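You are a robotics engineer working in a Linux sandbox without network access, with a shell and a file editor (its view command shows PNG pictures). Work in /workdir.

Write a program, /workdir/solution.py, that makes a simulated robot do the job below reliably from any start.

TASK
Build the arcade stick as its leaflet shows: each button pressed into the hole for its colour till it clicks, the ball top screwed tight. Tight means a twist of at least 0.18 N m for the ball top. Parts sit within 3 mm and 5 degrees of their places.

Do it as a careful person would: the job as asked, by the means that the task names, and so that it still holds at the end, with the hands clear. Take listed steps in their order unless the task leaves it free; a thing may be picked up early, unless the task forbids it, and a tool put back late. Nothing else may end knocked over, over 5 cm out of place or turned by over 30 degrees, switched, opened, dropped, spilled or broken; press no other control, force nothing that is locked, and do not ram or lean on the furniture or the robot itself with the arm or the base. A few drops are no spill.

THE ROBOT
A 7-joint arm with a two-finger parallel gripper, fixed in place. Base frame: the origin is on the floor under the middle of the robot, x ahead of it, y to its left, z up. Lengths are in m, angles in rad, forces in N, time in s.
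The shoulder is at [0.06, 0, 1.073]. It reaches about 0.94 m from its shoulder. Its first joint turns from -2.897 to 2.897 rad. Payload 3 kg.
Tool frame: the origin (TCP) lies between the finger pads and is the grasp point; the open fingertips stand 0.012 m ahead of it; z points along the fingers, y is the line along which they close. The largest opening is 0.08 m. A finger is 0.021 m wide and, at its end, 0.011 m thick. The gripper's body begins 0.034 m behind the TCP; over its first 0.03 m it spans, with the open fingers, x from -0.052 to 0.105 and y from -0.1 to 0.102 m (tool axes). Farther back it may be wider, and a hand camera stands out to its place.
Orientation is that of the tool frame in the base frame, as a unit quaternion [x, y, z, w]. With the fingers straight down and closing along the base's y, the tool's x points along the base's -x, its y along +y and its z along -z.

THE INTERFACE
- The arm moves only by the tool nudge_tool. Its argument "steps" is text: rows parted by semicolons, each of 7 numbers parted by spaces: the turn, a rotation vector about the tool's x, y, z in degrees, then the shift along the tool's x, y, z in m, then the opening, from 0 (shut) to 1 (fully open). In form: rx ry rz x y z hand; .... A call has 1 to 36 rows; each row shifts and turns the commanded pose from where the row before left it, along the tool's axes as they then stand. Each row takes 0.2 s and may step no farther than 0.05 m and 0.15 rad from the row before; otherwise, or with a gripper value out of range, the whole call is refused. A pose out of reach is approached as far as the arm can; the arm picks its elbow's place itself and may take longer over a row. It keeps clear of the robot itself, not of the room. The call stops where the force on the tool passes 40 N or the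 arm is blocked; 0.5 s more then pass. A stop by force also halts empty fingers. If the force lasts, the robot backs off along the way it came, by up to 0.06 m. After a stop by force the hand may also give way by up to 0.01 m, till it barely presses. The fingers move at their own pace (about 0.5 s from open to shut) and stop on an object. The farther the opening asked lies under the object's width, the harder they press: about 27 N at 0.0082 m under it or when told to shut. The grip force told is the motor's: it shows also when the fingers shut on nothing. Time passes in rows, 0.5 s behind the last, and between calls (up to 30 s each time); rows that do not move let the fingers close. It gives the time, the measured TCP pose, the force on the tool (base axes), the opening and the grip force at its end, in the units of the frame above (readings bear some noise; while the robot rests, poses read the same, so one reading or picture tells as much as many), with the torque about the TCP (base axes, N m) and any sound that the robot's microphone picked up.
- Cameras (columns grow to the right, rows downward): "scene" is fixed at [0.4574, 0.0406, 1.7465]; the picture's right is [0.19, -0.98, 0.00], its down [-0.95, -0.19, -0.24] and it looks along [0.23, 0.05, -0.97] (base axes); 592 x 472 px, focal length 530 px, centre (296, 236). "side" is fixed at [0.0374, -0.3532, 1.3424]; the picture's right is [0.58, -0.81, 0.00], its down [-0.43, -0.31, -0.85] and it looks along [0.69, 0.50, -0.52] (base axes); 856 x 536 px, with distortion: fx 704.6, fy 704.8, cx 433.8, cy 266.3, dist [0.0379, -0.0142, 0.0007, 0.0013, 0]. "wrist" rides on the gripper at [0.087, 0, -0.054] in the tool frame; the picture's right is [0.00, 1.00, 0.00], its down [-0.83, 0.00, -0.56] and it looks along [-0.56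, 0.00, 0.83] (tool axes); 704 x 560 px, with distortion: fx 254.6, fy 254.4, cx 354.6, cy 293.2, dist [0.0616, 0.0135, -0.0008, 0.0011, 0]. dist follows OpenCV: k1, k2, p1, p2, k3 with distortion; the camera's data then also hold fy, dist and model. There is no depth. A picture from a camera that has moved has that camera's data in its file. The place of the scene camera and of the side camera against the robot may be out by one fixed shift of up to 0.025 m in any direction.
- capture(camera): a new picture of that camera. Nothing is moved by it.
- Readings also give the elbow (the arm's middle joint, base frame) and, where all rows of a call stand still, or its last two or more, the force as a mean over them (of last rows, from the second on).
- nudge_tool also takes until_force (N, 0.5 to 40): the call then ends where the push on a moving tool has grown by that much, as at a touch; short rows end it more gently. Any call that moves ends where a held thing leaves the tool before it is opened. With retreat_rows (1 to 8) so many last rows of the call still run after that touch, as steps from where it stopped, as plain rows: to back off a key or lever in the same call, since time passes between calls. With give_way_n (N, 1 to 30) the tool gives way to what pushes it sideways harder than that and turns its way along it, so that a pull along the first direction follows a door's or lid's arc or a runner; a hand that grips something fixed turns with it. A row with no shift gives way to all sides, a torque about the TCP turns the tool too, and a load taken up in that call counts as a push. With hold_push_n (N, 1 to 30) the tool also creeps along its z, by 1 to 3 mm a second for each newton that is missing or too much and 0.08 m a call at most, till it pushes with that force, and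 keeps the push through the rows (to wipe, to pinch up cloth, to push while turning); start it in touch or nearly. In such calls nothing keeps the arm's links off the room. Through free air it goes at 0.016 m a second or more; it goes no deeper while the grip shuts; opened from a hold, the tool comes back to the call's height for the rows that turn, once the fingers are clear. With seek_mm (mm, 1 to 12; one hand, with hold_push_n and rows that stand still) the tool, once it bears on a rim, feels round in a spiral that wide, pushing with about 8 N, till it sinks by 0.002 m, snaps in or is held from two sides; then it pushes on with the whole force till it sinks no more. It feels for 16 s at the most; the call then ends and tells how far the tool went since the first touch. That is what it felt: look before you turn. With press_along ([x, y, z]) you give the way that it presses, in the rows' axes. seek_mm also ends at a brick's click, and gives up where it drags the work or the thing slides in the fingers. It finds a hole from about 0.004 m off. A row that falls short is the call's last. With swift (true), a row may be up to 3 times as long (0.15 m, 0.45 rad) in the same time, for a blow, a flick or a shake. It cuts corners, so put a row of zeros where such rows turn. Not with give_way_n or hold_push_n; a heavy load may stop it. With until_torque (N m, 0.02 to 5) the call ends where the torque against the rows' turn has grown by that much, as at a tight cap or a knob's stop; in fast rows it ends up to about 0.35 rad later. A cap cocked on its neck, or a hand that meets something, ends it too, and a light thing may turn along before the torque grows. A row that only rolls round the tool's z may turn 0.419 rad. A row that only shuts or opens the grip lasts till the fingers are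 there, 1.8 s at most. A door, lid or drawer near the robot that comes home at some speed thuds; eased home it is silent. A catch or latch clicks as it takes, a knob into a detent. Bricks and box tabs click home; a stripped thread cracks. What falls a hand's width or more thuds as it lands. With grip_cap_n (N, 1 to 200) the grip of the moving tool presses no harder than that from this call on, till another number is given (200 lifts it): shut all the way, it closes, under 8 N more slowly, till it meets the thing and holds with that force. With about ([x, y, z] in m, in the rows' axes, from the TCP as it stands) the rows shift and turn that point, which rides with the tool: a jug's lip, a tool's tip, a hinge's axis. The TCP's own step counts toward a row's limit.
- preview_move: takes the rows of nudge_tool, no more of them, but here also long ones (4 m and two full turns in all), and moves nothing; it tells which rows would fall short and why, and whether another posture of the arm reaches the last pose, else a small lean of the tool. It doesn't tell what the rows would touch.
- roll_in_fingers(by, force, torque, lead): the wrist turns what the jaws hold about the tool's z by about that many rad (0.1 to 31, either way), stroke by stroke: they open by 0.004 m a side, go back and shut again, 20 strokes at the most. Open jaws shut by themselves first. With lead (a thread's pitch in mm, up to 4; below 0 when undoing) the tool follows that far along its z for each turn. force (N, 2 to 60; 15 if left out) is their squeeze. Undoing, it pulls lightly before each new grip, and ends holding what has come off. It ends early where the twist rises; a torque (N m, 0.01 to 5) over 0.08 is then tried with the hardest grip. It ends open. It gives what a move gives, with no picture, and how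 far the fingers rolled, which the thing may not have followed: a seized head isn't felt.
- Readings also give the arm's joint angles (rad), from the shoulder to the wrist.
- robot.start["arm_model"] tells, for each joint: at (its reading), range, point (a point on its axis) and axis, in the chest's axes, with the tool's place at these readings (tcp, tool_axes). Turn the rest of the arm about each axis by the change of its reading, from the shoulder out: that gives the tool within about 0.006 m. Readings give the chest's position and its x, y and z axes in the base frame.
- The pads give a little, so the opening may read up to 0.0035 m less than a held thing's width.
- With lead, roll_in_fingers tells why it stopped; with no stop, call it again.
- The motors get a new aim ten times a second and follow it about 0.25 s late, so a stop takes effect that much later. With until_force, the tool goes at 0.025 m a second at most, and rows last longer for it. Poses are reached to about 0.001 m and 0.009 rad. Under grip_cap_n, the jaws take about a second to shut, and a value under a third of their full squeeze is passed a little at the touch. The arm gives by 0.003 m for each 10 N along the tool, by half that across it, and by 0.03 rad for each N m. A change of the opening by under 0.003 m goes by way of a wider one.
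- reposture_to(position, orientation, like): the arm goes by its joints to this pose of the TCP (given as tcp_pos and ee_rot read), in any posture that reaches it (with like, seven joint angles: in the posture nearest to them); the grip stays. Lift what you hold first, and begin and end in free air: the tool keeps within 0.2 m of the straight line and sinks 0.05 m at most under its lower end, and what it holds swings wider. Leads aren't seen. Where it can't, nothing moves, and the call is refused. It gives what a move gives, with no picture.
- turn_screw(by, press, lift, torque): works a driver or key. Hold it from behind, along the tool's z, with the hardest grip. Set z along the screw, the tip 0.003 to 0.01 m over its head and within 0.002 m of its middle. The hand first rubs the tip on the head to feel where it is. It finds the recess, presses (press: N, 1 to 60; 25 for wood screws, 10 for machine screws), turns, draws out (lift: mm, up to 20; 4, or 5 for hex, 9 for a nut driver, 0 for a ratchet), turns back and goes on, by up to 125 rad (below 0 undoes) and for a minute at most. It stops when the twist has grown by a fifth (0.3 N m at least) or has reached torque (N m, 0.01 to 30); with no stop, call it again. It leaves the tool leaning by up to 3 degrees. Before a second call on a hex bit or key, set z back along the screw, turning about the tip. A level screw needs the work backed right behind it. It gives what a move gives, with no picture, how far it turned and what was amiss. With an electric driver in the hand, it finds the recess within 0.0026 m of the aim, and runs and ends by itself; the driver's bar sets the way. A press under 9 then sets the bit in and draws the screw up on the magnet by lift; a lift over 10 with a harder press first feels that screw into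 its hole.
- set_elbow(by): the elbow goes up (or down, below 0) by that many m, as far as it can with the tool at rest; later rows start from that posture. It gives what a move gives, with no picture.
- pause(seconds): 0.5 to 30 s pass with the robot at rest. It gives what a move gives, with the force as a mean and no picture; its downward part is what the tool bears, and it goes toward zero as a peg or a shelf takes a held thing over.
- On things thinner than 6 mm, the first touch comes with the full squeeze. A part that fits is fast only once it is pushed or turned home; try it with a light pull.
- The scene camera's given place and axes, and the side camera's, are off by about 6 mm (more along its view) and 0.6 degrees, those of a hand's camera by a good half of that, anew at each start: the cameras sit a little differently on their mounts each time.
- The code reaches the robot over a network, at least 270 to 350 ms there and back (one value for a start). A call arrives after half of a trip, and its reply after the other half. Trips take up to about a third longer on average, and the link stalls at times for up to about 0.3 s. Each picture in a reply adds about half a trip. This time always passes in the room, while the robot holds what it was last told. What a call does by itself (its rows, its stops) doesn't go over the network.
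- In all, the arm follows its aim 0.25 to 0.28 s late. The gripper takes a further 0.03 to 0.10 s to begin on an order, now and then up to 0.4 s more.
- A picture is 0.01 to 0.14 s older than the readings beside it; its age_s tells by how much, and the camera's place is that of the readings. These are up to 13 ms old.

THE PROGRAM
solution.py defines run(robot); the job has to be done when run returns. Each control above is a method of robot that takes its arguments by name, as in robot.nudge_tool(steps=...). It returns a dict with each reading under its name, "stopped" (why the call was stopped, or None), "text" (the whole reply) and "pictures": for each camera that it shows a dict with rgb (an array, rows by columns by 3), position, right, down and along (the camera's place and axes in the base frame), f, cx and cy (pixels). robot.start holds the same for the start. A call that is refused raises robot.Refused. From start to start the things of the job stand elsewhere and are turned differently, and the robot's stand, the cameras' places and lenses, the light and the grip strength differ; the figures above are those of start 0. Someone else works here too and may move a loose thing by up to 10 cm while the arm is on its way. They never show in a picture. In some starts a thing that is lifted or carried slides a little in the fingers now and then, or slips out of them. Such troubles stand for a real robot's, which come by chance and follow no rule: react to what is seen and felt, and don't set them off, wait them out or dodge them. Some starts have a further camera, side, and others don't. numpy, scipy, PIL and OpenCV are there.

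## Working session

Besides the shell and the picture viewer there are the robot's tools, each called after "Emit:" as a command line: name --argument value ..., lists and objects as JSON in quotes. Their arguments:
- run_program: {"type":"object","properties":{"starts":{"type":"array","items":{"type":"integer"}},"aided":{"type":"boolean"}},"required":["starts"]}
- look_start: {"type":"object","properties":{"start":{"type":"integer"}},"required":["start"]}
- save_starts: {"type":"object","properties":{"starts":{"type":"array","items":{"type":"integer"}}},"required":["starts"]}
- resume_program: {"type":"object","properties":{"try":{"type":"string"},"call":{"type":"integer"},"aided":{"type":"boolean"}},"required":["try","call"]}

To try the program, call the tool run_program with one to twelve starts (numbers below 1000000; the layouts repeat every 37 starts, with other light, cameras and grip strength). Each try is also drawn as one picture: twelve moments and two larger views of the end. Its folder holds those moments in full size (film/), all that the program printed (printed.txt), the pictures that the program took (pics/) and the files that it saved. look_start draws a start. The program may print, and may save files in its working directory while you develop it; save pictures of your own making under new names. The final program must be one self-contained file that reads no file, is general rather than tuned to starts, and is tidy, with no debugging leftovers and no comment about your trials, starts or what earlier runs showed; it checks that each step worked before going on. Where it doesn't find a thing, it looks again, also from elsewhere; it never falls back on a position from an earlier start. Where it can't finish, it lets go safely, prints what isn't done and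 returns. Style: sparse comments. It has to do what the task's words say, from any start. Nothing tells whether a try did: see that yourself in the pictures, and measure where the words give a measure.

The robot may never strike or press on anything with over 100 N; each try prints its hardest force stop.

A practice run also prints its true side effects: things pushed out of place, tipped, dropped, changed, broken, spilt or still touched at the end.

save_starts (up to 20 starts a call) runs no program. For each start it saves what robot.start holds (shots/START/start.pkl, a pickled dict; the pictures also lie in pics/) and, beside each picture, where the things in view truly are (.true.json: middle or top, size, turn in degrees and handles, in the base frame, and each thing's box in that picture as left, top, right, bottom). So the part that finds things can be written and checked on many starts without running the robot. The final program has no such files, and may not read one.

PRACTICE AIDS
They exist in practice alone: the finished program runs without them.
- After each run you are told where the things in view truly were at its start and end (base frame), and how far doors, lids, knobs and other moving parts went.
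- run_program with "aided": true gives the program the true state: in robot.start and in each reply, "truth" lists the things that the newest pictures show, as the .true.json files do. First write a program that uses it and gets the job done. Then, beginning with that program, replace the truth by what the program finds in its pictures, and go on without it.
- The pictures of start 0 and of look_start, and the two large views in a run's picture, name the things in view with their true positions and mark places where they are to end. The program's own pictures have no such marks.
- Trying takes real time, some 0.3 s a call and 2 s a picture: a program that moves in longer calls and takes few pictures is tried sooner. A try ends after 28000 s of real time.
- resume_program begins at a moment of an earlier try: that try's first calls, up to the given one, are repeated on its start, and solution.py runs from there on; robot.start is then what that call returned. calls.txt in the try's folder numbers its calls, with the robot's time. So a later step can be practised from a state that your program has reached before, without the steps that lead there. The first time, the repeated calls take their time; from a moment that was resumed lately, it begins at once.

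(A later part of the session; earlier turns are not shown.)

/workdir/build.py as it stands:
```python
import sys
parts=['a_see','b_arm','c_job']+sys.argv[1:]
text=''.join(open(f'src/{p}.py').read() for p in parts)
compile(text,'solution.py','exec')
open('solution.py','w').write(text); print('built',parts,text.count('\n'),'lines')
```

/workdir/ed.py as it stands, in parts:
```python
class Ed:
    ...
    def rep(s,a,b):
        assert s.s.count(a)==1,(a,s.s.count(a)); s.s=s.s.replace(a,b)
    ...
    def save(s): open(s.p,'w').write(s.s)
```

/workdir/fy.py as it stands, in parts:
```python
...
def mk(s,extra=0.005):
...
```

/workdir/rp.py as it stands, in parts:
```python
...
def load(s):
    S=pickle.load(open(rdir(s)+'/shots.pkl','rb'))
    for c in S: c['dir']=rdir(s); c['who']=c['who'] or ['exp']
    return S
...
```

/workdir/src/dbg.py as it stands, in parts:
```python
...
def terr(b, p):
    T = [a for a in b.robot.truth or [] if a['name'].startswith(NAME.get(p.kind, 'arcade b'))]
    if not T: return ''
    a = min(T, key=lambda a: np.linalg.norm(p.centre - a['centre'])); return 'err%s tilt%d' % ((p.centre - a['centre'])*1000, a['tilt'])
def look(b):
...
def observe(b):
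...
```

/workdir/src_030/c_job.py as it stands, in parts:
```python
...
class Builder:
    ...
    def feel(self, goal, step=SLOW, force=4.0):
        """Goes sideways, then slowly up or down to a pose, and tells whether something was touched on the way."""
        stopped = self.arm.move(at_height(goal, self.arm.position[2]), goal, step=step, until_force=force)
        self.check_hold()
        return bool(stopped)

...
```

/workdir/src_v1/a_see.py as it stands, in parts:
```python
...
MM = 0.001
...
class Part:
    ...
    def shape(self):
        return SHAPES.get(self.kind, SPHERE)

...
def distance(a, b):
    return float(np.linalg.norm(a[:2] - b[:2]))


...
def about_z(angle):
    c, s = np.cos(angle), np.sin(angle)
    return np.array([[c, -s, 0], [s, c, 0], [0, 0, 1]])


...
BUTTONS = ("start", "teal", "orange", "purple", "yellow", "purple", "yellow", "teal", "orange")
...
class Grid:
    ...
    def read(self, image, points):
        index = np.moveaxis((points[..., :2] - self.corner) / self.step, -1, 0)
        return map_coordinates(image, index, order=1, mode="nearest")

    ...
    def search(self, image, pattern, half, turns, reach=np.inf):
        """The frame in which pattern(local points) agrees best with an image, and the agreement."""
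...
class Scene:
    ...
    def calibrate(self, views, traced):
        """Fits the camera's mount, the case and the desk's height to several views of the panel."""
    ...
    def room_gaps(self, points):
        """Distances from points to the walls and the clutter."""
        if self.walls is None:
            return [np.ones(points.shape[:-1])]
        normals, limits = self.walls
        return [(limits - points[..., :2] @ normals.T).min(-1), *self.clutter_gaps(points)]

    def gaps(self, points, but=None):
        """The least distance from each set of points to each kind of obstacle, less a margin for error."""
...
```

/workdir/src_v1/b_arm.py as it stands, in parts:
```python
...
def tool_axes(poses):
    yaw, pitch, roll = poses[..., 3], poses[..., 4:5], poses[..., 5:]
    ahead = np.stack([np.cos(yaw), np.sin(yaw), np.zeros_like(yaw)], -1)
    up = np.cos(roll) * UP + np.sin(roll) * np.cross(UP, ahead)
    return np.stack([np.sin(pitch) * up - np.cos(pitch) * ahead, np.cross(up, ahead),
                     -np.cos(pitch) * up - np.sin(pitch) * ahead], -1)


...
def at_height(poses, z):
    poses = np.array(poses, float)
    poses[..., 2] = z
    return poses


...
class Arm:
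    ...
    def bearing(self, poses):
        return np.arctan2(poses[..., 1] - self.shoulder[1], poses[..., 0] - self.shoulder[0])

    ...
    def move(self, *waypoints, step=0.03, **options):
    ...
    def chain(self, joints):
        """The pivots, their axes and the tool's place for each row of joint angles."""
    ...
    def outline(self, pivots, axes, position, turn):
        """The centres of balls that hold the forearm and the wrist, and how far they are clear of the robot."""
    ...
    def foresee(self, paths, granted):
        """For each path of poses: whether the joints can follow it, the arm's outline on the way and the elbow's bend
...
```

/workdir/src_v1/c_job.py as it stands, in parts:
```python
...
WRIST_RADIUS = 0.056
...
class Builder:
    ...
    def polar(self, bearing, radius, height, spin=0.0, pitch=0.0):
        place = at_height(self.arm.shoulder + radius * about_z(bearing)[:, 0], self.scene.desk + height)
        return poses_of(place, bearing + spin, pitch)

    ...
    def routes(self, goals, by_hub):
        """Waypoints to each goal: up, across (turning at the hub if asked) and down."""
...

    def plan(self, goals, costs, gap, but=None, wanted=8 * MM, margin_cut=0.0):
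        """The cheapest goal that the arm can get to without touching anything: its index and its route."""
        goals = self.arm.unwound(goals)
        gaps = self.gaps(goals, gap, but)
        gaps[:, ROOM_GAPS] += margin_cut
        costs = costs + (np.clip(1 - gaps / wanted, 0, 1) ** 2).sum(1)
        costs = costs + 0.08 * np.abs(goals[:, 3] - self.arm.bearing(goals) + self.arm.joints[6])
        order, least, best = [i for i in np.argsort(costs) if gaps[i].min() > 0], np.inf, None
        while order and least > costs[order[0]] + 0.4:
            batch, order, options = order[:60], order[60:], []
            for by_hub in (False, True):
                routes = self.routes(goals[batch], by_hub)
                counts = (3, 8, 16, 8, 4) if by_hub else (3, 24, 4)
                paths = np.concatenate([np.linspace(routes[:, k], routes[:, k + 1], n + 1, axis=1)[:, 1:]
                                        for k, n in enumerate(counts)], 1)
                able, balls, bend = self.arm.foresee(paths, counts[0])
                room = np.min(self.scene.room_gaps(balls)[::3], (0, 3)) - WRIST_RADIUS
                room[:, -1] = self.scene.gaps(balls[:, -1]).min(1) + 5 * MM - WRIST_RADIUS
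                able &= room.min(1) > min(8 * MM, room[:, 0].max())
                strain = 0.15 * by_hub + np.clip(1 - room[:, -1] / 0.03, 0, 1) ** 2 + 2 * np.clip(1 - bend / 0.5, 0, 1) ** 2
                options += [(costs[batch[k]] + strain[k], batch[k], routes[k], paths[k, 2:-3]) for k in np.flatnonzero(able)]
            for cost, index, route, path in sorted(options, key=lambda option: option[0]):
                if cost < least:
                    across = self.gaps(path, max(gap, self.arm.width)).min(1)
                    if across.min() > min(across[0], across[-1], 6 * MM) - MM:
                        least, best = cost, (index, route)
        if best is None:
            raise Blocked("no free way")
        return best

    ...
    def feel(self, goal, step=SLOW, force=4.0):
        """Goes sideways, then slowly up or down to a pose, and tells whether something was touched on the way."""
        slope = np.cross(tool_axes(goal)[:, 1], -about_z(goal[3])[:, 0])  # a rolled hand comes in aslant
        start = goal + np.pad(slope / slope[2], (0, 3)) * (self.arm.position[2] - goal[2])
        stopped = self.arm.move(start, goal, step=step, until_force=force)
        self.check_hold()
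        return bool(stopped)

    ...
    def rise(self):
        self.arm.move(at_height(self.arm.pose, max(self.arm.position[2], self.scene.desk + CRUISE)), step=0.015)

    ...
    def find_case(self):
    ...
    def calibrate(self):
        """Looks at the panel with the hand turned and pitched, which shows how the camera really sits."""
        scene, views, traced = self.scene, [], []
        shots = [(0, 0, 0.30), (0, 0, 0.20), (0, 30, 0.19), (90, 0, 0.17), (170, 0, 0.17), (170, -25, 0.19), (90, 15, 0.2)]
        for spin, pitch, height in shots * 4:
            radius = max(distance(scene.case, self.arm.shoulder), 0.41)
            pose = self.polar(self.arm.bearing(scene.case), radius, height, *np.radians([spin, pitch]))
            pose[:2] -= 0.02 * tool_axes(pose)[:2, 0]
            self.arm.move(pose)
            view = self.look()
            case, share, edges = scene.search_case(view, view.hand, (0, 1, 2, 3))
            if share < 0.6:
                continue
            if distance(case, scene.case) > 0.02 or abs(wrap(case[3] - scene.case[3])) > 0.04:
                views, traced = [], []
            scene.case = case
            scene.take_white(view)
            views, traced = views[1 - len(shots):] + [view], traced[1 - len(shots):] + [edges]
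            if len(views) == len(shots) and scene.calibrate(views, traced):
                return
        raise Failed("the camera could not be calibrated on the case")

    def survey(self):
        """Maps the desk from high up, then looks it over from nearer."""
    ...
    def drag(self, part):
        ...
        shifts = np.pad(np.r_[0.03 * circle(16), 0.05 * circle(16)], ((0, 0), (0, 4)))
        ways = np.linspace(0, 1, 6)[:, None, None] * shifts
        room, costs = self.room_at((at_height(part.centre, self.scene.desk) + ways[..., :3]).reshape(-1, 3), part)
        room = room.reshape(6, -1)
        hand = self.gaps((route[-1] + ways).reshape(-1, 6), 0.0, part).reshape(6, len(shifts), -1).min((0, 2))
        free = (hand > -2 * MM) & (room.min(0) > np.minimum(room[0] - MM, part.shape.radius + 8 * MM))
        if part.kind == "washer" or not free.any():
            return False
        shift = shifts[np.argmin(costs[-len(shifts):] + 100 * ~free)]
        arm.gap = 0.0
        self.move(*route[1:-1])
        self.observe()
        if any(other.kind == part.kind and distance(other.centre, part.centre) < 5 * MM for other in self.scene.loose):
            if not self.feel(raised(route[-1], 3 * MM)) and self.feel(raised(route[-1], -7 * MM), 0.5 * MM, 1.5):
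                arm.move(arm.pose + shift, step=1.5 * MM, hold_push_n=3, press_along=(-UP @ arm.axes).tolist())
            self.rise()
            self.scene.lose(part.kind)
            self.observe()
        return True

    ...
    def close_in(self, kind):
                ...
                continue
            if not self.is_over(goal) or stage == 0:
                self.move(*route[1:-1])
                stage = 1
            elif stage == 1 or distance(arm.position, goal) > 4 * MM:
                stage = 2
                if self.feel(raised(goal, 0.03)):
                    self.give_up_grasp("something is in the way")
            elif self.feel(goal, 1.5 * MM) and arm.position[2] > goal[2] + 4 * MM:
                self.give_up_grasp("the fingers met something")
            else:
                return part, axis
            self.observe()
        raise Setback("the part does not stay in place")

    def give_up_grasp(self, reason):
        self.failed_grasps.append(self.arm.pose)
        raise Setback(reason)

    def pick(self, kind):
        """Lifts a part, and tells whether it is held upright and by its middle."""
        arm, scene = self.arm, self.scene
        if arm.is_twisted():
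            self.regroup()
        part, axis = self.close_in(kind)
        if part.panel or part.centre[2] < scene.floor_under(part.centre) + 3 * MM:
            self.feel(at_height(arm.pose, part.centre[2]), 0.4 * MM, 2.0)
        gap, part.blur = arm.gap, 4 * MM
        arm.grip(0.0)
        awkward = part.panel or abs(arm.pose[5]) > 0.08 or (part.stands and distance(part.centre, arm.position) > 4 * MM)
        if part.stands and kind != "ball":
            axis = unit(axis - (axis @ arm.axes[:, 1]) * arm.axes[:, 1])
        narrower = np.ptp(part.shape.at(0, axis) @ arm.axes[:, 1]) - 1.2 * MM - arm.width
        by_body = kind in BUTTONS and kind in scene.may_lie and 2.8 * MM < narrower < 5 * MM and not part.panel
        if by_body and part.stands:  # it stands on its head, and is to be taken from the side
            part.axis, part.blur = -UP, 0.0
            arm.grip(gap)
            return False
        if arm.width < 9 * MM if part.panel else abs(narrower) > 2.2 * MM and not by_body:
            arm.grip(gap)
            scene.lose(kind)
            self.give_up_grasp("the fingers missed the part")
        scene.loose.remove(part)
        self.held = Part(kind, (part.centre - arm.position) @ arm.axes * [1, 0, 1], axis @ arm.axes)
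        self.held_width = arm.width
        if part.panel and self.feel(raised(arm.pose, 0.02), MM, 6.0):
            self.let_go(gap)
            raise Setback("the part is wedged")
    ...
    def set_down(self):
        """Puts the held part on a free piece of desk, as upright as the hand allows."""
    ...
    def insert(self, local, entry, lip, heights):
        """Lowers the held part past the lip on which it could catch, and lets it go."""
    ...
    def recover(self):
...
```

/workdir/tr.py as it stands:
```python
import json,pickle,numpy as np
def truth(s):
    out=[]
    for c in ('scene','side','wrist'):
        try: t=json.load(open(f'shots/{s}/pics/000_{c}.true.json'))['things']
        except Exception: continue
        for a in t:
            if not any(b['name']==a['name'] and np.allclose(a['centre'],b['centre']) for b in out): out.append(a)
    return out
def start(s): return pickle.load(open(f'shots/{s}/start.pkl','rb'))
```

```bash
cd /workdir && python rp.py 377 36,45,46,47 && python - <<'EOF'
import sys; sys.path.insert(0,'/workdir')
from rp import *
m=pickle.load(open('/workdir/runs/044_start377/map.pkl','rb')); print(m['walls'])
EOF
cat fy.py; grep -n "def gaps" -A32 src/a_see.py;  grep -n "def room_gaps" -A22 src/a_see.py
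```

```text
(array([[-0.7,  0.7],
       [ 0.7, -0.7],
       [ 0.7,  0.7]]), array([0.4, 0.8, 1.1]))
"""offline feasibility with a run's map: fy.py STARTS"""
import sys,pickle,glob,os,time
from tr import truth,start
ns={}
for p in ('a_see','b_arm','c_job'): exec(compile(open(f'/workdir/src/{p}.py').read(),p,'exec'),ns)
globals().update({k:v for k,v in ns.items() if not k.startswith('__')})
np.set_printoptions(suppress=True,precision=1,linewidth=200)
class Fake:
    class Refused(Exception): pass
def mk(s,extra=0.005):
    d=os.path.dirname(sorted(glob.glob(f'runs/*_start{s}/map.pkl'))[-1]); M=pickle.load(open(d+'/map.pkl','rb')); L=s%37
    T=truth(L); r=Fake(); r.start=start(L); b=Builder(r); sc=b.scene
    g=lambda n:[a for a in T if a['name']==n]
    a=g('arcade stick case')[0]; sc.case=np.r_[a['centre'][:2],.7936,np.radians(a['yaw'])]
    w=g('dust washer')[0]; a=(g('peg stand') or [w])[0]; sc.stand=np.r_[a['centre'][:2],.751,np.radians(a['yaw'])]
    sc.grid=Grid(M['corner']+.72,.74,.72,4*MM)
    for k in ('to_mat','to_tall','to_sheet','past_sheet_edge','off_desk'): setattr(sc,k,M[k])
    sc.walls=M['walls'][0],M['walls'][1]+(extra if int(d[5:8])<=28 else 0)
    sc.loose=[Part(k,np.array(a['centre'])) for k,a in zip(BUTTONS[1:],g('arcade button'))]
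    for k,n in (('start','small start button'),('sleeve','shaft sleeve'),('washer','dust washer'),('ball','ball top')):
        a=g(n)[0]; sc.loose.append(Part(k,np.array(a['centre']),UP if a['tilt']<45 or k=='ball' else about_z(np.radians(a['yaw']+90))[:,0]))
    for p in sc.loose: p.confirmed=True
    put(b,b.hub()); return b
def put(b,pose,q3=0):
    arm=b.arm; br=arm.bearing(pose); arm.joints=np.array([br-q3,-.2,q3,2.2,0,1.1,br-pose[3]])
    for _ in range(12):
        pv,ax,pos,turn=arm.chain(arm.joints[None]); er=np.r_[pose[:3]-pos[0],Rotation.from_matrix(tool_axes(pose)@turn[0].T).as_rotvec()]
        J=np.concatenate([np.cross(ax[0],pos-pv[0]),ax[0]],1); arm.joints=arm.joints+np.clip(J@np.linalg.solve(J.T@J+1e-5*np.eye(6),er),-.5,.5)
    arm.position=pose[:3]; arm.axes=tool_axes(pose)
def one(s,q3=0):
    b=mk(s); put(b,raised(b.hub(),.08),q3); sc=b.scene; out='%2d'%s
    for k,_ in STEPS:
        parts=[p for p in sc.loose if p.kind==k]
        if not parts: continue
        g=b.plan_grasp(parts)
        if g:
            part,ax,gap,route=g; m=b.gaps(route[-1:],gap,part)[0]*1000; m[4]=99
            if m.min()<3: out+=' %s:%d@%.0f(spin %.0f pitch %.0f)'%(k,m.argmin(),m.min(),np.degrees(route[-1][3]-b.arm.bearing(route[-1])),np.degrees(route[-1][4]))
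        else: part=parts[0]; out+=' %s:BLOCKED'%k
        sc.loose.remove(part); sc.done+=1
    return out
if __name__=='__main__':
    for a in sys.argv[1:]:
        for q3 in (-.7,0,.7): print(q3,one(int(a),q3),flush=True)
887:    def gaps(self, points, but=None):
888-        """The least distance from each set of points to each kind of obstacle, less a margin for error."""
889-        def post(base, radius, top):
890-            return prism(np.linalg.norm(points[..., :2] - base[:2], axis=-1) - radius, z - top)
891-
892-        def parts(some):
893-            return np.min([np.ones(z.shape)] + [post(p.centre, np.linalg.norm((p.points - p.centre)[:, :2], axis=1).max(),
894-                                                     p.points[:, 2].max()) for p in some if p is not but], 0)
895-
896-        z, panel = points[..., 2], self.case[2]
897-        gaps = [gap - 5 * MM for gap in self.room_gaps(points)]
898-        gaps += [z - self.desk - MM, parts(self.loose) - 1.5 * MM, parts(self.fitted_parts()) - MM,
899-                 prism(box_distance(to_local(self.case, points), CASE_HALF + 2 * MM), z - panel - 2 * MM),
900-                 post(to_world(self.case, SHAFT), 6 * MM, panel + SHAFT_HEIGHT + 2 * MM)]
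901-        if self.stand is not None:
902-            board = prism(box_distance(to_local(self.stand, points), STAND_HALF + 2 * MM), z - self.desk - STAND_HEIGHT)
903-            pegs = [post(to_world(self.stand, np.array([k * PEG_PITCH, 0, 0])), 9 * MM, self.desk + PEG_HEIGHT)
904-                    for k in (-1, 0, 1)]
905-            gaps.append(np.min([board, *pegs], 0) - MM)
906-        return np.stack([gap.min(-1) for gap in gaps], -1)
880:    def room_gaps(self, points):
881-        """Distances from points to the walls and the clutter."""
882-        if self.walls is None:
883-            return [np.ones(points.shape[:-1])]
884-        normals, limits = self.walls
885-        return [(limits - points[..., :2] @ normals.T).min(-1), *self.clutter_gaps(points)]
886-
887-    def gaps(self, points, but=None):
888-        """The least distance from each set of points to each kind of obstacle, less a margin for error."""
889-        def post(base, radius, top):
890-            return prism(np.linalg.norm(points[..., :2] - base[:2], axis=-1) - radius, z - top)
891-
892-        def parts(some):
893-            return np.min([np.ones(z.shape)] + [post(p.centre, np.linalg.norm((p.points - p.centre)[:, :2], axis=1).max(),
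894-                                                     p.points[:, 2].max()) for p in some if p is not but], 0)
895-
896-        z, panel = points[..., 2], self.case[2]
897-        gaps = [gap - 5 * MM for gap in self.room_gaps(points)]
898-        gaps += [z - self.desk - MM, parts(self.loose) - 1.5 * MM, parts(self.fitted_parts()) - MM,
899-                 prism(box_distance(to_local(self.case, points), CASE_HALF + 2 * MM), z - panel - 2 * MM),
900-                 post(to_world(self.case, SHAFT), 6 * MM, panel + SHAFT_HEIGHT + 2 * MM)]
901-        if self.stand is not None:
902-            board = prism(box_distance(to_local(self.stand, points), STAND_HALF + 2 * MM), z - self.desk - STAND_HEIGHT)
```

View /workdir/v/a.png

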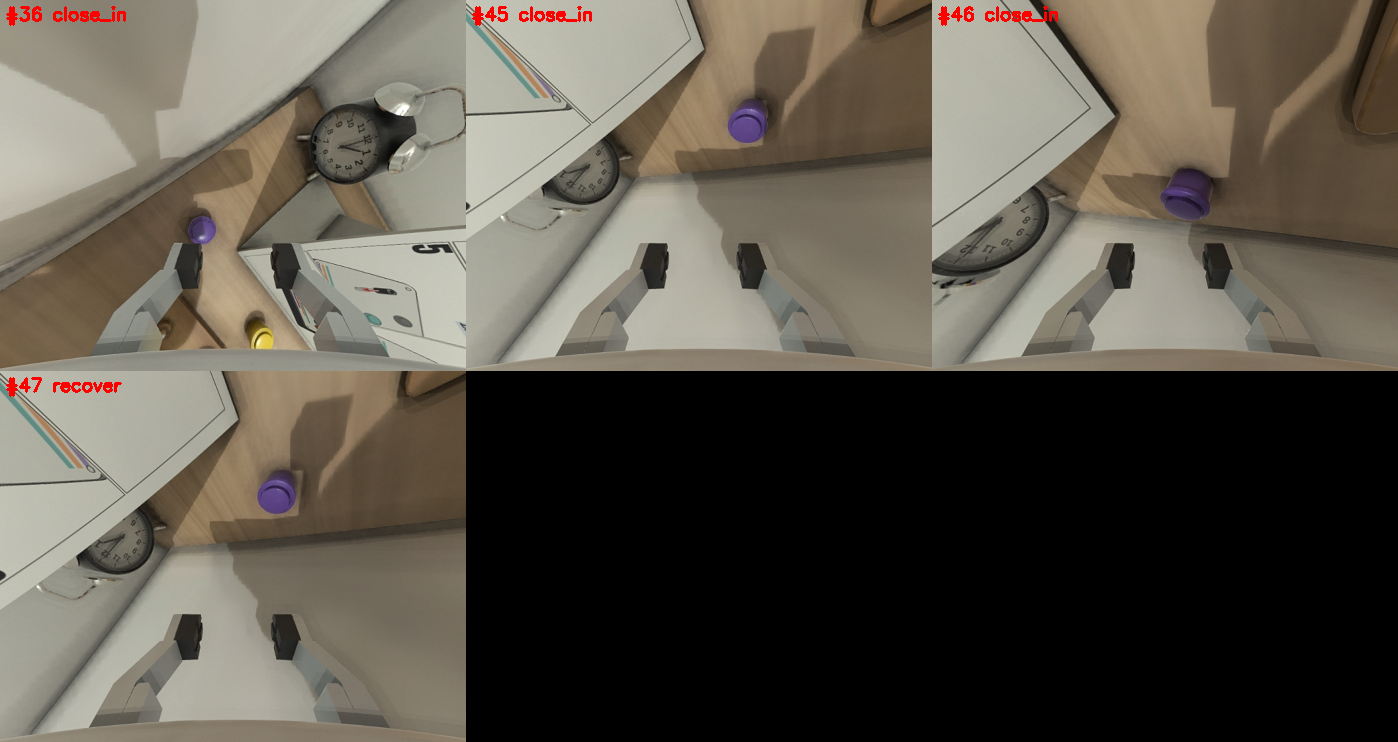

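View /workdir/runs/044_start377/film.png

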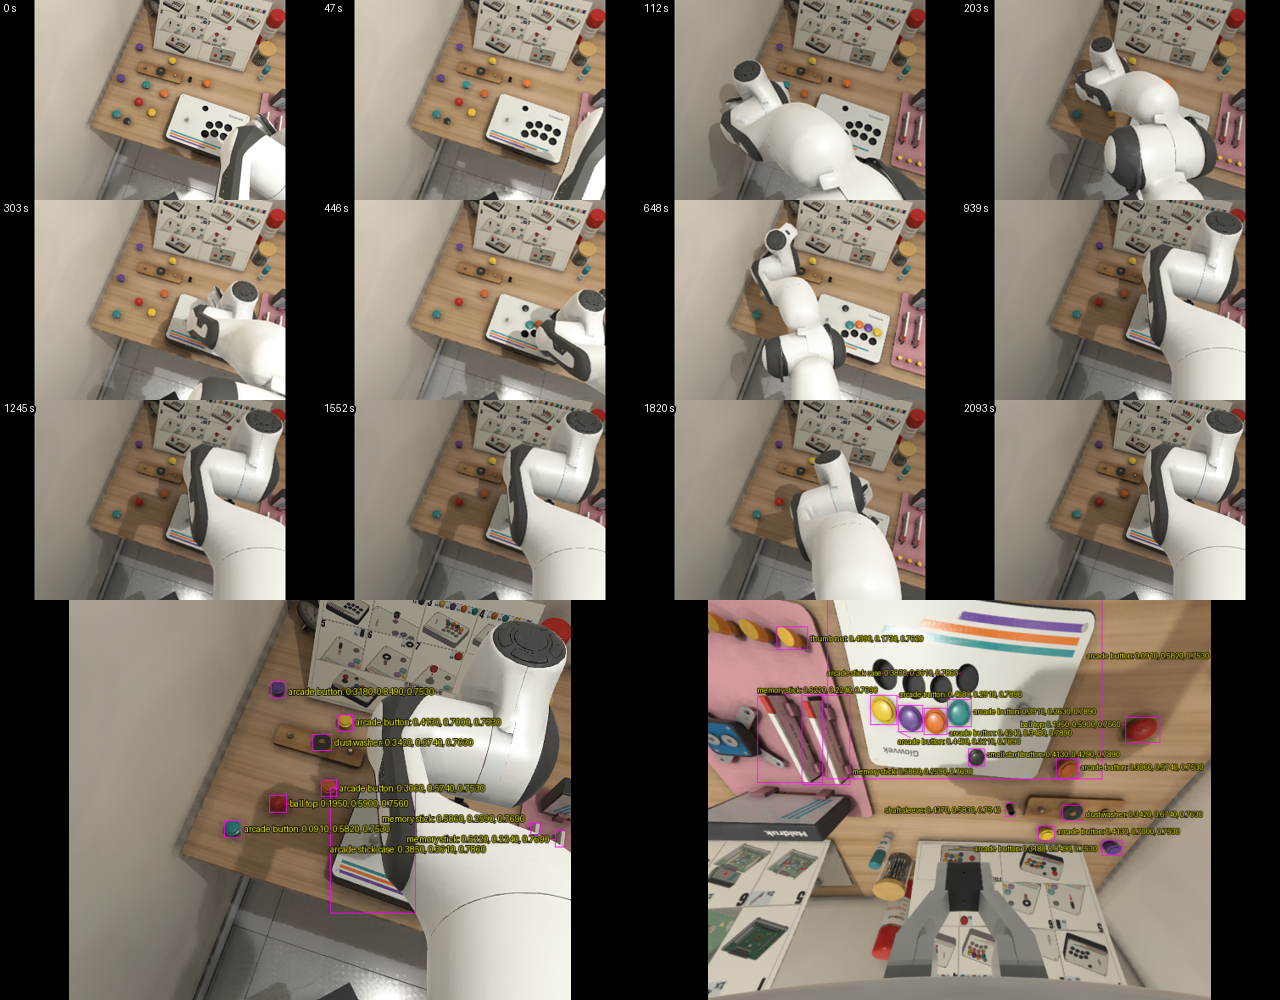

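```bash
cd /workdir && cat > src/exp4.py <<'EOF'

def _run(robot):
    b = Builder(robot); arm = b.arm
    def prev(*way):
        position, axes, rows = arm.position, arm.axes, []
        for pose in way:
            turned = tool_axes(pose)
            rows.append([*Rotation.from_matrix(axes.T @ turned).as_rotvec(degrees=True), *(pose[:3] - position) @ axes, 1])
            position, axes = pose[:3], turned
        t = robot.preview_move(steps=";".join(" ".join("%.5f" % v for v in r) for r in rows))['text']
        t = ' | '.join(l for l in t.split('\n') if not l.startswith('truth'))
        import re
        m = re.search(r'\(row (\d+): (.{0,22}).*?short by ([\d.]+)', t)
        return '%s:%s:%s' % (m[1], m[2][-4:], m[3]) if m else t[:20]
    here = arm.pose; az = arm.bearing(here); r = distance(here, arm.shoulder); spin = here[3] - az
    for daz, dr in ((0, 0.04), (8, 0), (8, -.03), (16, -.02), (25, -.04), (35, -.05), (50, -.05)):
        a = az + np.radians(daz); out = []
        for h in (0.55, 0.65, 0.75, 0.85):
            out.append(prev(b.polar(a, r + dr, here[2] - .74, spin), b.polar(a, r + dr, h, spin), b.polar(az - .3, r, h, spin), b.polar(az - .8, r, h, spin)))
        print(daz, dr, out)
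EOF
python build.py dbg exp4
```

```text
built ['a_see', 'b_arm', 'c_job', 'dbg', 'exp4'] 1993 lines
```

Emit:
run_program --starts '[382]' --aided true

```text
start 382: the program ran to its end; ended at 10 s after 28 calls; force stops 0; side effects: none; picture: runs/049_start382/film.png
truly, at the start (base frame, m): arcade stick case middle [0.353, 0.386, 0.786], turned -42.0 degrees; shaft sleeve middle [0.178, 0.66, 0.754], turned -77.0 degrees; dust washer middle [0.253, 0.716, 0.763], turned -45.0 degrees; arcade button middle [0.084, 0.621, 0.753], turned 134.0 degrees; arcade button middle [0.158, 0.464, 0.753], turned 134.0 degrees; arcade button middle [0.158, 0.551, 0.753], turned 177.0 degrees; arcade button middle [0.0, 0.619, 0.753], turned 55.0 degrees; arcade button middle [0.071, 0.493, 0.753], turned -67.0 degrees; arcade button middle [0.492, 0.499, 0.753], turned -165.0 degrees; arcade button middle [0.024, 0.557, 0.753], turned 147.0 degrees; arcade button middle [0.134, 0.797, 0.753], turned 136.0 degrees; small start button middle [0.126, 0.402, 0.753], turned -173.0 degrees; ball top middle [0.107, 0.703, 0.756], turned -170.0 degrees
truly, at the end (base frame, m): arcade stick case middle [0.353, 0.386, 0.786], turned -42.0 degrees; shaft sleeve middle [0.178, 0.66, 0.754], turned -77.0 degrees; dust washer middle [0.253, 0.716, 0.763], turned -45.0 degrees; arcade button middle [0.084, 0.621, 0.753], turned 134.0 degrees; arcade button middle [0.158, 0.464, 0.753], turned 134.0 degrees; arcade button middle [0.158, 0.551, 0.753], turned 177.0 degrees; arcade button middle [0.0, 0.619, 0.753], turned 55.0 degrees; arcade button middle [0.071, 0.493, 0.753], turned -67.0 degrees; arcade button middle [0.492, 0.499, 0.753],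 turned -165.0 degrees; arcade button middle [0.024, 0.557, 0.753], turned 147.0 degrees; arcade button middle [0.134, 0.797, 0.753], turned 136.0 degrees; small start button middle [0.126, 0.402, 0.753], turned -173.0 degrees; ball top middle [0.107, 0.703, 0.756], turned -170.0 degrees
0 0.04 ['2: the:0.04', '2: the:0.14', '2: the:0.245', '2: the:0.341']
8 0 ['2: the:0.089', '2: the:0.189', '2: the:0.289', '2: the:0.39']
8 -0.03 ['1: the:0.032', '1: the:0.032', '1: the:0.032', '1: the:0.032']
16 -0.02 ['2: the:0.078', '2: the:0.179', '2: the:0.279', '2: the:0.379']
25 -0.04 ['1: the:0.126', '1: the:0.126', '1: the:0.126', '1: the:0.126']
35 -0.05 ['1: the:0.201', '1: the:0.201', '1: the:0.201', '1: the:0.201']
50 -0.05 ['1: the:0.321', '1: the:0.321', '1: the:0.321', '1: the:0.321']
calls 28 pics 0 simt 0 cpu 1
```

```bash
cd /workdir && cat > t9.py <<'EOF'
import glob,re
for f in sorted(glob.glob('runs/0[3-4]*_start*/log.txt')):
    L=open(f).read().split('\n'); plan=None
    for i,l in enumerate(L):
        if l.startswith('    plan'): plan=l
        if re.match(r'\d+ nudge pick<',l) and plan and (' roll' in plan or re.search(r'gaps \[ ?(-\d|[0-2]) ',plan)):
            w=re.search(r' w([\d.]+)',l)[1]
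            nxt=[x for x in L[i+1:i+4] if 'SETBACK' in x]
            print(f[5:18],l.split()[0],re.sub(r'\s+',' ',plan)[6:120],'w',w,nxt[:1]); plan=None
        if 'something is in the way' in l or 'fingers met' in l:
            print(f[5:18],'   ',L[i-1].split()[0],re.sub(r'\s+',' ',plan or '')[6:120],l[12:])
        if re.match(r'\d+ nudge move<drag',l) and 'rows' in l and 'leant' in l: print(f[5:18],l[:50],'LEANT')
EOF
python t9.py; grep -l "drag" runs/0[2-4]*_start*/log.txt
```

```text
030_start229/ 143 [314.8 829. 767. ] spin 189 pitch 50 legs 4 gaps [ 1 99 99 1 9 32 99 99 99 5] w 22.6 ['!!!! SETBACK the fingers missed the part']
031_start229/     140 [316.1 828.8 768.7] spin 205 pitch 35 roll -20 legs 4 gaps [ 3 99 99 7 1 61 99 99 99 15]  the fingers met something
031_start229/ 160 [315.1 829. 767.2] spin 190 pitch 45 legs 4 gaps [ 0 99 99 -2 9 37 99 99 99 11] w 32.0 []
033_start230/ 163 [413.3 603. 766.7] spin 45 pitch -30 legs 4 gaps [ 2 99 99 99 9 2 99 99 99 6] w 31.3 []
033_start230/     250 [456.5 593.2 758.5] spin 183 pitch 50 legs 4 gaps [ 2 99 99 99 1 28 99 99 99 2]  the fingers met something
033_start230/     271 [456.4 593.1 758.5] spin 182 pitch 50 legs 4 gaps [ 2 99 99 99 1 28 99 99 99 1]  the fingers met something
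033_start230/     295 [456.3 593.4 758.5] spin 184 pitch 50 legs 4 gaps [ 3 99 99 99 1 29 99 99 99 3]  the fingers met something
033_start238/     152 [662.1 618.4 767.8] spin -113 pitch 20 roll -20 legs 4 gaps [ 4 99 99 1 1 12 99 99 99 14]  the fingers met something
033_start238/ 172 [662.3 618.5 767.8] spin -113 pitch 20 roll -20 legs 4 gaps [ 4 99 99 1 1 12 99 99 99 13] w 27.3 ['!!!! SETBACK the fingers missed the part']
033_start238/ 195 [666.2 620.5 767.3] spin 59 pitch -15 roll 20 legs 4 gaps [30 99 99 1 1 2 99 99 99 20] w 27.5 []
034_start1/lo     755 [597.1 10.5 754.9] spin 89 pitch 0 legs 4 gaps [99 -1 5 99 1 99 50 2 99 99]  something is in the way
034_start1/lo     777 [597.6 11.4 754.9] spin 89 pitch 0 legs 4 gaps [99 -1 4 99 1 99 49 0 99 99]  something is in the way
034_start1/lo     799 [597.6 11.3 754.9] spin 89 pitch 0 legs 4 gaps [99 -1 4 99 1 99 49 0 99 99]  something is in the way
034_start1/lo     821 [597.6 11.3 754.9] spin 89 pitch 0 legs 4 gaps [99 -1 4 99 1 99 49 1 99 99]  something is in the way
034_start12/l 126 [135.2 796.7 766.8] spin 50 pitch -30 legs 4 gaps [ 1 99 99 53 9 4 99 99 99 2] w 31.6 []
034_start13/l 270 [677. 582.1 763.7] spin 62 pitch -10 roll 15 legs 4 gaps [12 99 99 1 1 5 99 99 99 11] w 32.1 []
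035_start127/ 167 [657.6 624.2 767.9] spin 59 pitch -20 roll 20 legs 4 gaps [31 99 99 1 1 3 99 99 99 21] w 31.6 []
035_start27/l 144 [ 529.4 -655.2 767.1] spin 77 pitch -15 legs 4 gaps [ 0 99 99 2 11 42 99 99 99 30] w 32.0 []
036_start55/l 43 [283.5 823.2 766.7] spin 203 pitch 45 legs 4 gaps [ 1 99 99 6 9 15 99 99 99 9] w 25.3 []
039_start154/     244 [559. 154.6 759. ] spin 20 pitch 45 legs 4 gaps [99 47 29 35 1 5 99 13 99 99]  the fingers met something
039_start154/ 557 [393.1 672. 767.1] spin 34 pitch -35 legs 4 gaps [ 1 99 99 99 5 0 99 99 99 44] w 31.8 []
039_start160/ 237 [135.8 795.4 767. ] spin 50 pitch -30 legs 4 gaps [ 1 99 99 51 9 4 99 99 99 4] w 31.7 []
039_start161/ 186 [676.9 581.7 764.2] spin 62 pitch -10 roll 15 legs 4 gaps [11 99 99 2 1 4 99 99 99 12] w 32.0 []
039_start163/ 187 [442.6 491.4 766.6] spin 98 pitch -20 legs 4 gaps [ 2 99 99 99 10 0 99 99 99 24] w 31.7 []
039_start166/ 206 [172.8 726.4 766.8] spin 211 pitch 40 legs 4 gaps [-2 99 99 99 9 0 99 99 99 11] w 31.8 []
041_start183/     44 [ 360.5 -186.5 816.3] spin 192 pitch 0 legs 4 gaps [99 46 99 99 63 99 1 8 82 99]  the fingers met something
041_start183/     63 [ 360.5 -186.7 816.3] spin 13 pitch 0 legs 4 gaps [99 46 99 99 63 99 1 8 83 99]  the fingers met something
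041_start183/     83 [ 360.5 -186.4 816.3] spin -13 pitch 0 legs 4 gaps [99 46 99 99 63 99 1 8 79 99]  the fingers met something
041_start183/     127 [ 360.7 -186.6 816.3] spin -43 pitch 0 legs 4 gaps [99 46 99 99 63 99 1 8 76 99]  the fingers met something
044_start377/     134 [311.5 834.3 768.7] spin 205 pitch 35 roll -20 legs 4 gaps [-1 99 99 4 1 65 99 99 99 21]  something is in the way
044_start377/ 161 [311.7 833.9 768.2] spin 32 pitch -25 roll 20 legs 4 gaps [ 6 99 99 -1 1 24 99 99 99 10] w 28.6 ['!!!! SETBACK the fingers missed the part']
044_start377/     185 [316.3 836.8 766.6] spin 197 pitch 45 roll -15 legs 4 gaps [ 0 99 99 1 1 52 99 99 99 7]  something is in the way
044_start377/ 214 [320.5 835.5 768.2] spin 160 pitch 25 roll 20 legs 4 gaps [-2 99 99 0 1 27 99 99 99 30] w 28.0 []
044_start377/ 265 nudge move<drag<work_for_grasp t1193 rows 36 [ LEANT
044_start383/ 157 [677.6 580.6 764.1] spin 62 pitch -10 roll 15 legs 4 gaps [14 99 99 4 1 4 99 99 99 11] w 31.2 []
044_start385/ 112 [445.1 491.2 766.7] spin -82 pitch 15 legs 4 gaps [ 1 99 99 99 11 2 99 99 99 62] w 31.0 []
044_start386/ 149 [657.2 623.8 768.2] spin 59 pitch -20 roll 20 legs 4 gaps [32 99 99 2 1 3 99 99 99 23] w 27.8 ['!!!! SETBACK the fingers missed the part']
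044_start386/     178 [660.3 625.9 768.7] spin -114 pitch 25 roll -20 legs 4 gaps [ 5 99 99 0 1 11 99 99 99 10]  the fingers met something
044_start386/ 208 [660. 626.4 768.2] spin 59 pitch -20 roll 20 legs 4 gaps [30 99 99 2 1 3 99 99 99 25] w 31.0 []
runs/026_start35/log.txt
runs/027_start15/log.txt
runs/027_start35/log.txt
runs/030_start229/log.txt
runs/033_start230/log.txt
runs/039_start154/log.txt
runs/039_start183/log.txt
runs/044_start377/log.txt
```

```bash
cd /workdir && sed -n 1,135p src/a_see.py
```

```text
"""Assembles the arcade stick: nine buttons, then the shaft sleeve, the dust washer and the ball top.

All is measured with the wrist camera, which is first calibrated on the case's panel.
A tool pose is (x, y, z, yaw, pitch, roll); at zero roll the fingers close along a level line.
"""
import copy
from dataclasses import dataclass, field, replace
from itertools import chain, product

import cv2
import numpy as np
from scipy.ndimage import map_coordinates
from scipy.spatial.transform import Rotation

MM = 0.001
UP = np.array([0.0, 0.0, 1.0])
USUAL_DESK_HEIGHT = 0.74
SIGHT_OFFSET = 1.4 * MM * UP  # the panel's edges look this much lower than they feel

# The case, in its own frame: x runs from the stick to the buttons, z up from the panel.
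CASE_HALF = np.array([143, 98]) * MM
PANEL_HALF = np.array([141.8, 96.7]) * MM
CASE_HEIGHT = 53.6 * MM
HOLES = np.array([(-32, 66, 0), (2, 6, 0), (35.5, 20, 0), (71.5, 20, 0), (107.5, 14, 0),
                  (-5, -33, 0), (28.5, -19, 0), (64.5, -19, 0), (100.5, -25, 0)]) * MM
HOLE_RADII = np.array([12] + [15] * 8) * MM
STRIPES = np.array([(-130, 98, -62.4, -68.7), (-130, 54, -72.2, -78.5), (-130, 12, -82, -88.3)]) * MM
SHAFT = np.array([-84.5, -8, 0]) * MM
SHAFT_HEIGHT = 37 * MM
BUTTON_DEPTH = 18 * MM
STAND_HALF = np.array([100, 27.5]) * MM
STAND_HEIGHT, PEG_HEIGHT, PEG_PITCH, WASHER_REST = 11 * MM, 27 * MM, 65 * MM, 22 * MM

# Chroma is (a, b) = (log R/G, log B/G) against the panel's white. A colour is where all its i*a + j*b > k.
WOOD = np.array([0.20, -0.23])
COLOURS = {"teal": [(-0.75, -0.66, 0.13), (-1, 0, -0.04)],
           "purple": [(0.75, 0.66, 0.20), (-0.3, 1, 0.02)],
           "red": [(1, 0, 0.55), (0.45, 1, 0), (0.2, -1, 0)],
           "orange": [(0.65, -0.76, 0.60), (-0.55, -1, 0), (1, 0.49, 0)],
           "yellow": [(0, -1, 0.56), (-1, -0.38, 0), (1, 0, -0.05)]}


class Shape:
    """A turned part, given as (height, radius) rings in mm from its underside up. Its foot stands in shade
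    and mirrors the desk, so the outline there is trusted less."""

    def __init__(self, colour, rings, grip_height, foot=1.0):
        rings = np.array(rings) * MM
        self.colour, self.grip_height = colour, grip_height * MM
        self.height, self.radius = rings.max(0)
        self.points = np.concatenate([np.c_[r * circle(36), np.full(36, h - self.height / 2)] for h, r in rings])
        self.lean = (self.radius - rings[0, 1]) / self.height * 1.4  # of its axis, when it lies
        self.trust = np.repeat(np.where(rings[:, 0] < 10 * MM, foot, 1.0), 36)

    def at(self, centre, axis=UP):
        mirror = axis + UP * np.copysign(1, axis[2])
        return centre + self.points @ (2 * np.outer(mirror, mirror) / (mirror @ mirror) - np.eye(3)) * np.sign(mirror[2])


@dataclass(eq=False)
class Part:
    kind: str
    centre: np.ndarray
    axis: np.ndarray = field(default_factory=UP.copy)
    match: float = 0.0
    blur: float = 4 * MM  # how far out its place may be
    sight: np.ndarray = None  # the way to the camera that first saw it here
    confirmed: bool = False  # seen at the same place from two sides
    picture: "View" = None  # the piece of that first picture
    panel: float = 0.0  # the panel's height, if it has fallen on the case; it may reach down into a hole

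    @property
    def shape(self):
        return SHAPES.get(self.kind, SPHERE)

    @property
    def stands(self):
        return self.axis[2] > 0.95

    @property
    def points(self):
        return np.maximum(self.shape.at(self.centre, self.axis), [-np.inf, -np.inf, self.panel])


def unit(v):
    return v / np.linalg.norm(v, axis=-1, keepdims=True)


def distance(a, b):
    return float(np.linalg.norm(a[:2] - b[:2]))


def wrap(angle):
    return (angle + np.pi) % (2 * np.pi) - np.pi


def circle(n):
    angles = np.arange(n) * 2 * np.pi / n
    return np.c_[np.cos(angles), np.sin(angles)]


def about_z(angle):
    c, s = np.cos(angle), np.sin(angle)
    return np.array([[c, -s, 0], [s, c, 0], [0, 0, 1]])


def lattice(*ticks):
    return np.stack(np.meshgrid(*ticks, indexing="ij"), -1).reshape(-1, len(ticks))


def to_world(frame, points):
    """A frame is (x, y, z, yaw)."""
    return frame[:3] + points @ about_z(frame[3]).T


def to_local(frame, points):
    return (points - frame[:3]) @ about_z(frame[3])


def box_distance(points, half):
    d = np.abs(points[..., :2]) - half
    return np.linalg.norm(np.maximum(d, 0), axis=-1) + np.minimum(d.max(-1), 0)


def prism(beside, above):
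    """The distance to an upright solid from those to its side and to its top."""
    return np.where((beside > 0) & (above > 0), np.hypot(beside, above), np.maximum(beside, above))


def disc(radius):
    size = 2 * int(round(radius)) + 1
    return cv2.getStructuringElement(cv2.MORPH_ELLIPSE, (size, size))


def depth_inside(mask):
```

```bash
cd /workdir && cat ed.py && python - <<'EOF'
from ed import Ed
e=Ed('c_job')
e.rep('''        slope = np.cross(tool_axes(goal)[:, 1], -about_z(goal[3])[:, 0])  # a rolled hand comes in aslant
        start = goal + np.pad(slope / slope[2], (0, 3)) * (self.arm.position[2] - goal[2])
        stopped = self.arm.move(start, goal, step=step, until_force=force)
''','''        stopped = self.arm.move(at_height(goal, self.arm.position[2]), goal, step=step, until_force=force)
''')
e.rep('''            elif self.feel(goal, 1.5 * MM) and arm.position[2] > goal[2] + 4 * MM:
                self.give_up_grasp("the fingers met something")
            else:
                return part, axis
''','''            else:
                self.straddle(part, goal)
                return part, axis
''')
e.rep('''    def give_up_grasp(self, reason):
''','''    def straddle(self, part, goal):
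        """Lowers the fingers round a part. A rolled hand comes in aslant, as far as there is room for that."""
        arm, slope = self.arm, np.cross(tool_axes(goal)[:, 1], about_z(goal[3])[:, 0])
        starts = at_height(goal + np.outer([0, 0.01, 0.02, 0.03], np.pad(slope / slope[2], (0, 3))), arm.position[2])
        room = self.gaps(starts, arm.gap, part).min(1)
        stopped = arm.move(starts[room >= min(room[0], 0)][-1], goal, step=1.5 * MM, until_force=4.0)
        if stopped and arm.position[2] > goal[2] + 4 * MM:
            self.give_up_grasp("the fingers met something")

    def give_up_grasp(self, reason):
''')
e.rep('''        awkward = part.panel or abs(arm.pose[5]) > 0.08 or (part.stands and distance(part.centre, arm.position) > 4 * MM)
''','''        cornered = abs(arm.pose[5]) > 0.08 or (part.stands and distance(part.centre, arm.position) > 4 * MM)
        awkward = part.panel or cornered
''')
e.rep('''2.8 * MM < narrower < 5 * MM and not part.panel
''','''2.8 * MM < narrower < 5 * MM and not awkward
''')
e.rep('''        if arm.width < 9 * MM if part.panel else abs(narrower) > 2.2 * MM and not by_body:
''','''        shortfall = 0.8 * part.shape.radius if cornered or by_body else 2.2 * MM  # it may be held by its cap
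        if arm.width < 9 * MM if part.panel else not -2.2 * MM < narrower < shortfall:
''')
# arm room shared by plan and drag
e.rep('''                able, balls, bend = self.arm.foresee(paths, counts[0])
                room = np.min(self.scene.room_gaps(balls)[::3], (0, 3)) - WRIST_RADIUS
                room[:, -1] = self.scene.gaps(balls[:, -1]).min(1) + 5 * MM - WRIST_RADIUS
                able &= room.min(1) > min(8 * MM, room[:, 0].max())
                strain = 0.15 * by_hub + np.clip(1 - room[:, -1] / 0.03, 0, 1) ** 2 + 2 * np.clip(1 - bend / 0.5, 0, 1) ** 2
                options += [(costs[batch[k]] + strain[k], batch[k], routes[k], paths[k, 2:-3]) for k in np.flatnonzero(able)]
''','''                able, strain = self.strain(paths, counts[0])
                options += [(costs[batch[k]] + strain[k] + 0.15 * by_hub, batch[k], routes[k], paths[k, 2:-3])
                            for k in np.flatnonzero(able)]
''')
e.rep('''    def plan(self, goals, costs, gap, but=None''','''    def strain(self, paths, granted):
        """For each path: whether the arm can follow it clear of the room, and how cramped or stretched it ends."""
        able, balls, bend = self.arm.foresee(paths, granted)
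        room = np.min(self.scene.room_gaps(balls)[::3], (0, 3)) - WRIST_RADIUS
        room[:, -1] = self.scene.gaps(balls[:, -1]).min(1) + 5 * MM - WRIST_RADIUS
        able &= room.min(1) > min(8 * MM, room[:, 0].max())
        return able, np.clip(1 - room[:, -1] / 0.03, 0, 1) ** 2 + 2 * np.clip(1 - bend / 0.5, 0, 1) ** 2

    def plan(self, goals, costs, gap, but=None''')
e.rep('''        shift = shifts[np.argmin(costs[-len(shifts):] + 100 * ~free)]
        arm.gap = 0.0
        self.move(*route[1:-1])
        self.observe()
''','''        arm.gap = 0.0
        self.move(*route[1:-1])
        self.observe()
        down = np.linspace(route[-2], route[-1], 4)[:-1, None] + 0 * shifts
        able, strain = self.strain(np.concatenate([down, route[-1] + ways]).transpose(1, 0, 2), 1)
        if not (free & able).any():
            return False
        shift = shifts[np.argmin(costs[-len(shifts):] + strain + 100 * ~(free & able))]
''')
e.rep('''            self.arm.move(pose)
            view = self.look()
''','''            if self.arm.move(pose) and distance(self.arm.position, pose) > 0.15:
                continue
            view = self.look()
''')
e.rep('"the camera could not be calibrated on the case"','"the camera could not be brought over the case and calibrated"')
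e.save()
EOF
grep -n "^265\|^264\|^263" runs/044_start377/log.txt | cut -c1-420; cat > t10.py <<'EOF'
from fy import *
b=mk(377); sc=b.scene; arm=b.arm
import re
for n in (263,265):
    l=[l for l in open('runs/044_start377/log.txt') if l.startswith('%d '%n)][0]
    q=np.array(re.search(r' q \[([^\]]*)\]',l)[1].split(),float)
    pv,ax,p,t=arm.chain(q[None]); balls,c=arm.outline(pv,ax,p,t)
    print(p*1000); print(np.c_[balls[:,0]*1000,np.transpose(sc.room_gaps(balls[:,0]))*1000-56])
EOF
python t10.py
```

```text
class Ed:
    def __init__(s,name): s.p=f'/workdir/src/{name}.py'; s.s=open(s.p).read()
    def rep(s,a,b):
        assert s.s.count(a)==1,(a,s.s.count(a)); s.s=s.s.replace(a,b)
    def between(s,a,b,new):
        i=s.s.index(a); j=s.s.index(b,i+1) if b else len(s.s); s.s=s.s[:i]+new+s.s[j:]
    def save(s): open(s.p,'w').write(s.s)
536:263 nudge move<feel<drag t1182 rows 15 [316.5 840.2 788.2] F [-0.5, -0.3, 0.5] Mz 0.01 w0.0 q [0.97 1.47 0.50 0.87 -0.76 0.05 -3.02] ['mean force: [0.24, -0.05, 0.05]'] 
537:264 nudge move<feel<drag t1186 rows 24 [316.8 839.8 781.8] F [-0.1, 0.4, 0.0] Mz 0.01 w0.0 q [0.96 1.50 0.53 0.85 -0.76 0.06 -3.06] ["stopped in row 18: the force on the tool changed by as much as was asked; the commanded pose now lies on the row's line, as far along as the tool got"] stopped in row 18: the force on the tool changed by as much as was asked; the commanded pose now lies on the row's line, as far al
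538:265 nudge move<drag<work_for_grasp t1193 rows 36 [322.  804.5 781.9] F [0.6, 0.3, -0.2] Mz -0.03 w0.0 q [0.96 1.33 0.33 1.11 -0.81 -0.13 -2.84] ['the forearm leant on something, up to 43 N', 'stopped in row 30: the arm was blocked (forearm on something outside); the commanded pose is now the measured one'] stopped in row 30: the arm was blocked (forearm on something outside); the commanded pose is now the measure
[[318.2 839.6 788.3]]
[[ 201.4  630.3  844.6   88.7  457.9  482.1  213.5]
 [ 212.4  558.   900.7  147.6  411.3  456.9  274.6]
 [ 209.1  287.6 1032.6  336.5  325.6  383.7  508.2]
 [ 300.8  625.2  854.1  162.6  387.   381.7  158.2]
 [ 283.1  482.6  962.6  250.9  338.1  374.6  307.2]
 [ 273.2  403.4 1022.8  299.9  330.5  399.3  389.5]
 [ 304.6  736.9  874.9   86.3  464.8  420.2   93.7]
 [ 300.1  702.7  903.8  107.3  450.8  415.4  126.1]
 [ 295.5  668.5  932.7  128.3  438.9  399.   163.3]]
[[319.8 806.  784.5]]
[[ 222.1  583.7  825.1  136.3  408.9  452.2  217.2]
 [ 230.2  523.4  894.3  184.7  374.2  432.3  282.9]
 [ 224.7  281.8 1072.4  351.6  341.6  381.7  519.2]
 [ 319.1  590.4  848.5  200.2  349.3  356.5  163.8]
 [ 296.5  466.9  977.6  271.4  327.7  360.4  314.8]
 [ 283.9  398.4 1049.2  311.   339.5  397.4  397.2]
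 [ 306.6  701.5  869.   112.7  438.1  409.5  107.7]
 [ 302.2  666.7  897.1  134.2  423.3  392.   144.3]
 [ 297.8  631.9  925.3  155.7  410.6  386.3  185.4]]
```

```bash
cd /workdir && cat > src/exp4.py <<'EOF'

LIMIT, TMAX = 4, [900]
def build(b):
    sc = b.scene
    b.find_case(); b.calibrate(); b.survey()
    def tight(p):
        g = sc.room_gaps(at_height(p.centre, sc.desk + .02)[None]); return g[0][0] + .5 * g[3][0]
    part = min((p for p in sc.loose if p.kind in BUTTONS[1:]), key=tight); kind, place = part.kind, part.centre.copy()
    _find = b.find
    b.find = lambda k: [min(_find(k), key=lambda p: distance(p.centre, place))]
    for _ in range(4):
        try:
            stood = b.pick(kind); break
        except Setback: b.recover()
    print(kind, place * 1000, 'stood', stood, 'w %.1f' % (b.arm.width * 1000), 'pitch %.0f roll %.0f' % tuple(np.degrees(b.arm.pose[4:])))
    if b.held:
        b.set_down(); p = min(sc.loose, key=lambda p: distance(p.centre, b.arm.position)); print('down', p.kind, terr(b, p))
    b.rise()
Builder.build = build
EOF
python build.py dbg exp4
```

```text
built ['a_see', 'b_arm', 'c_job', 'dbg', 'exp4'] 2010 lines
```

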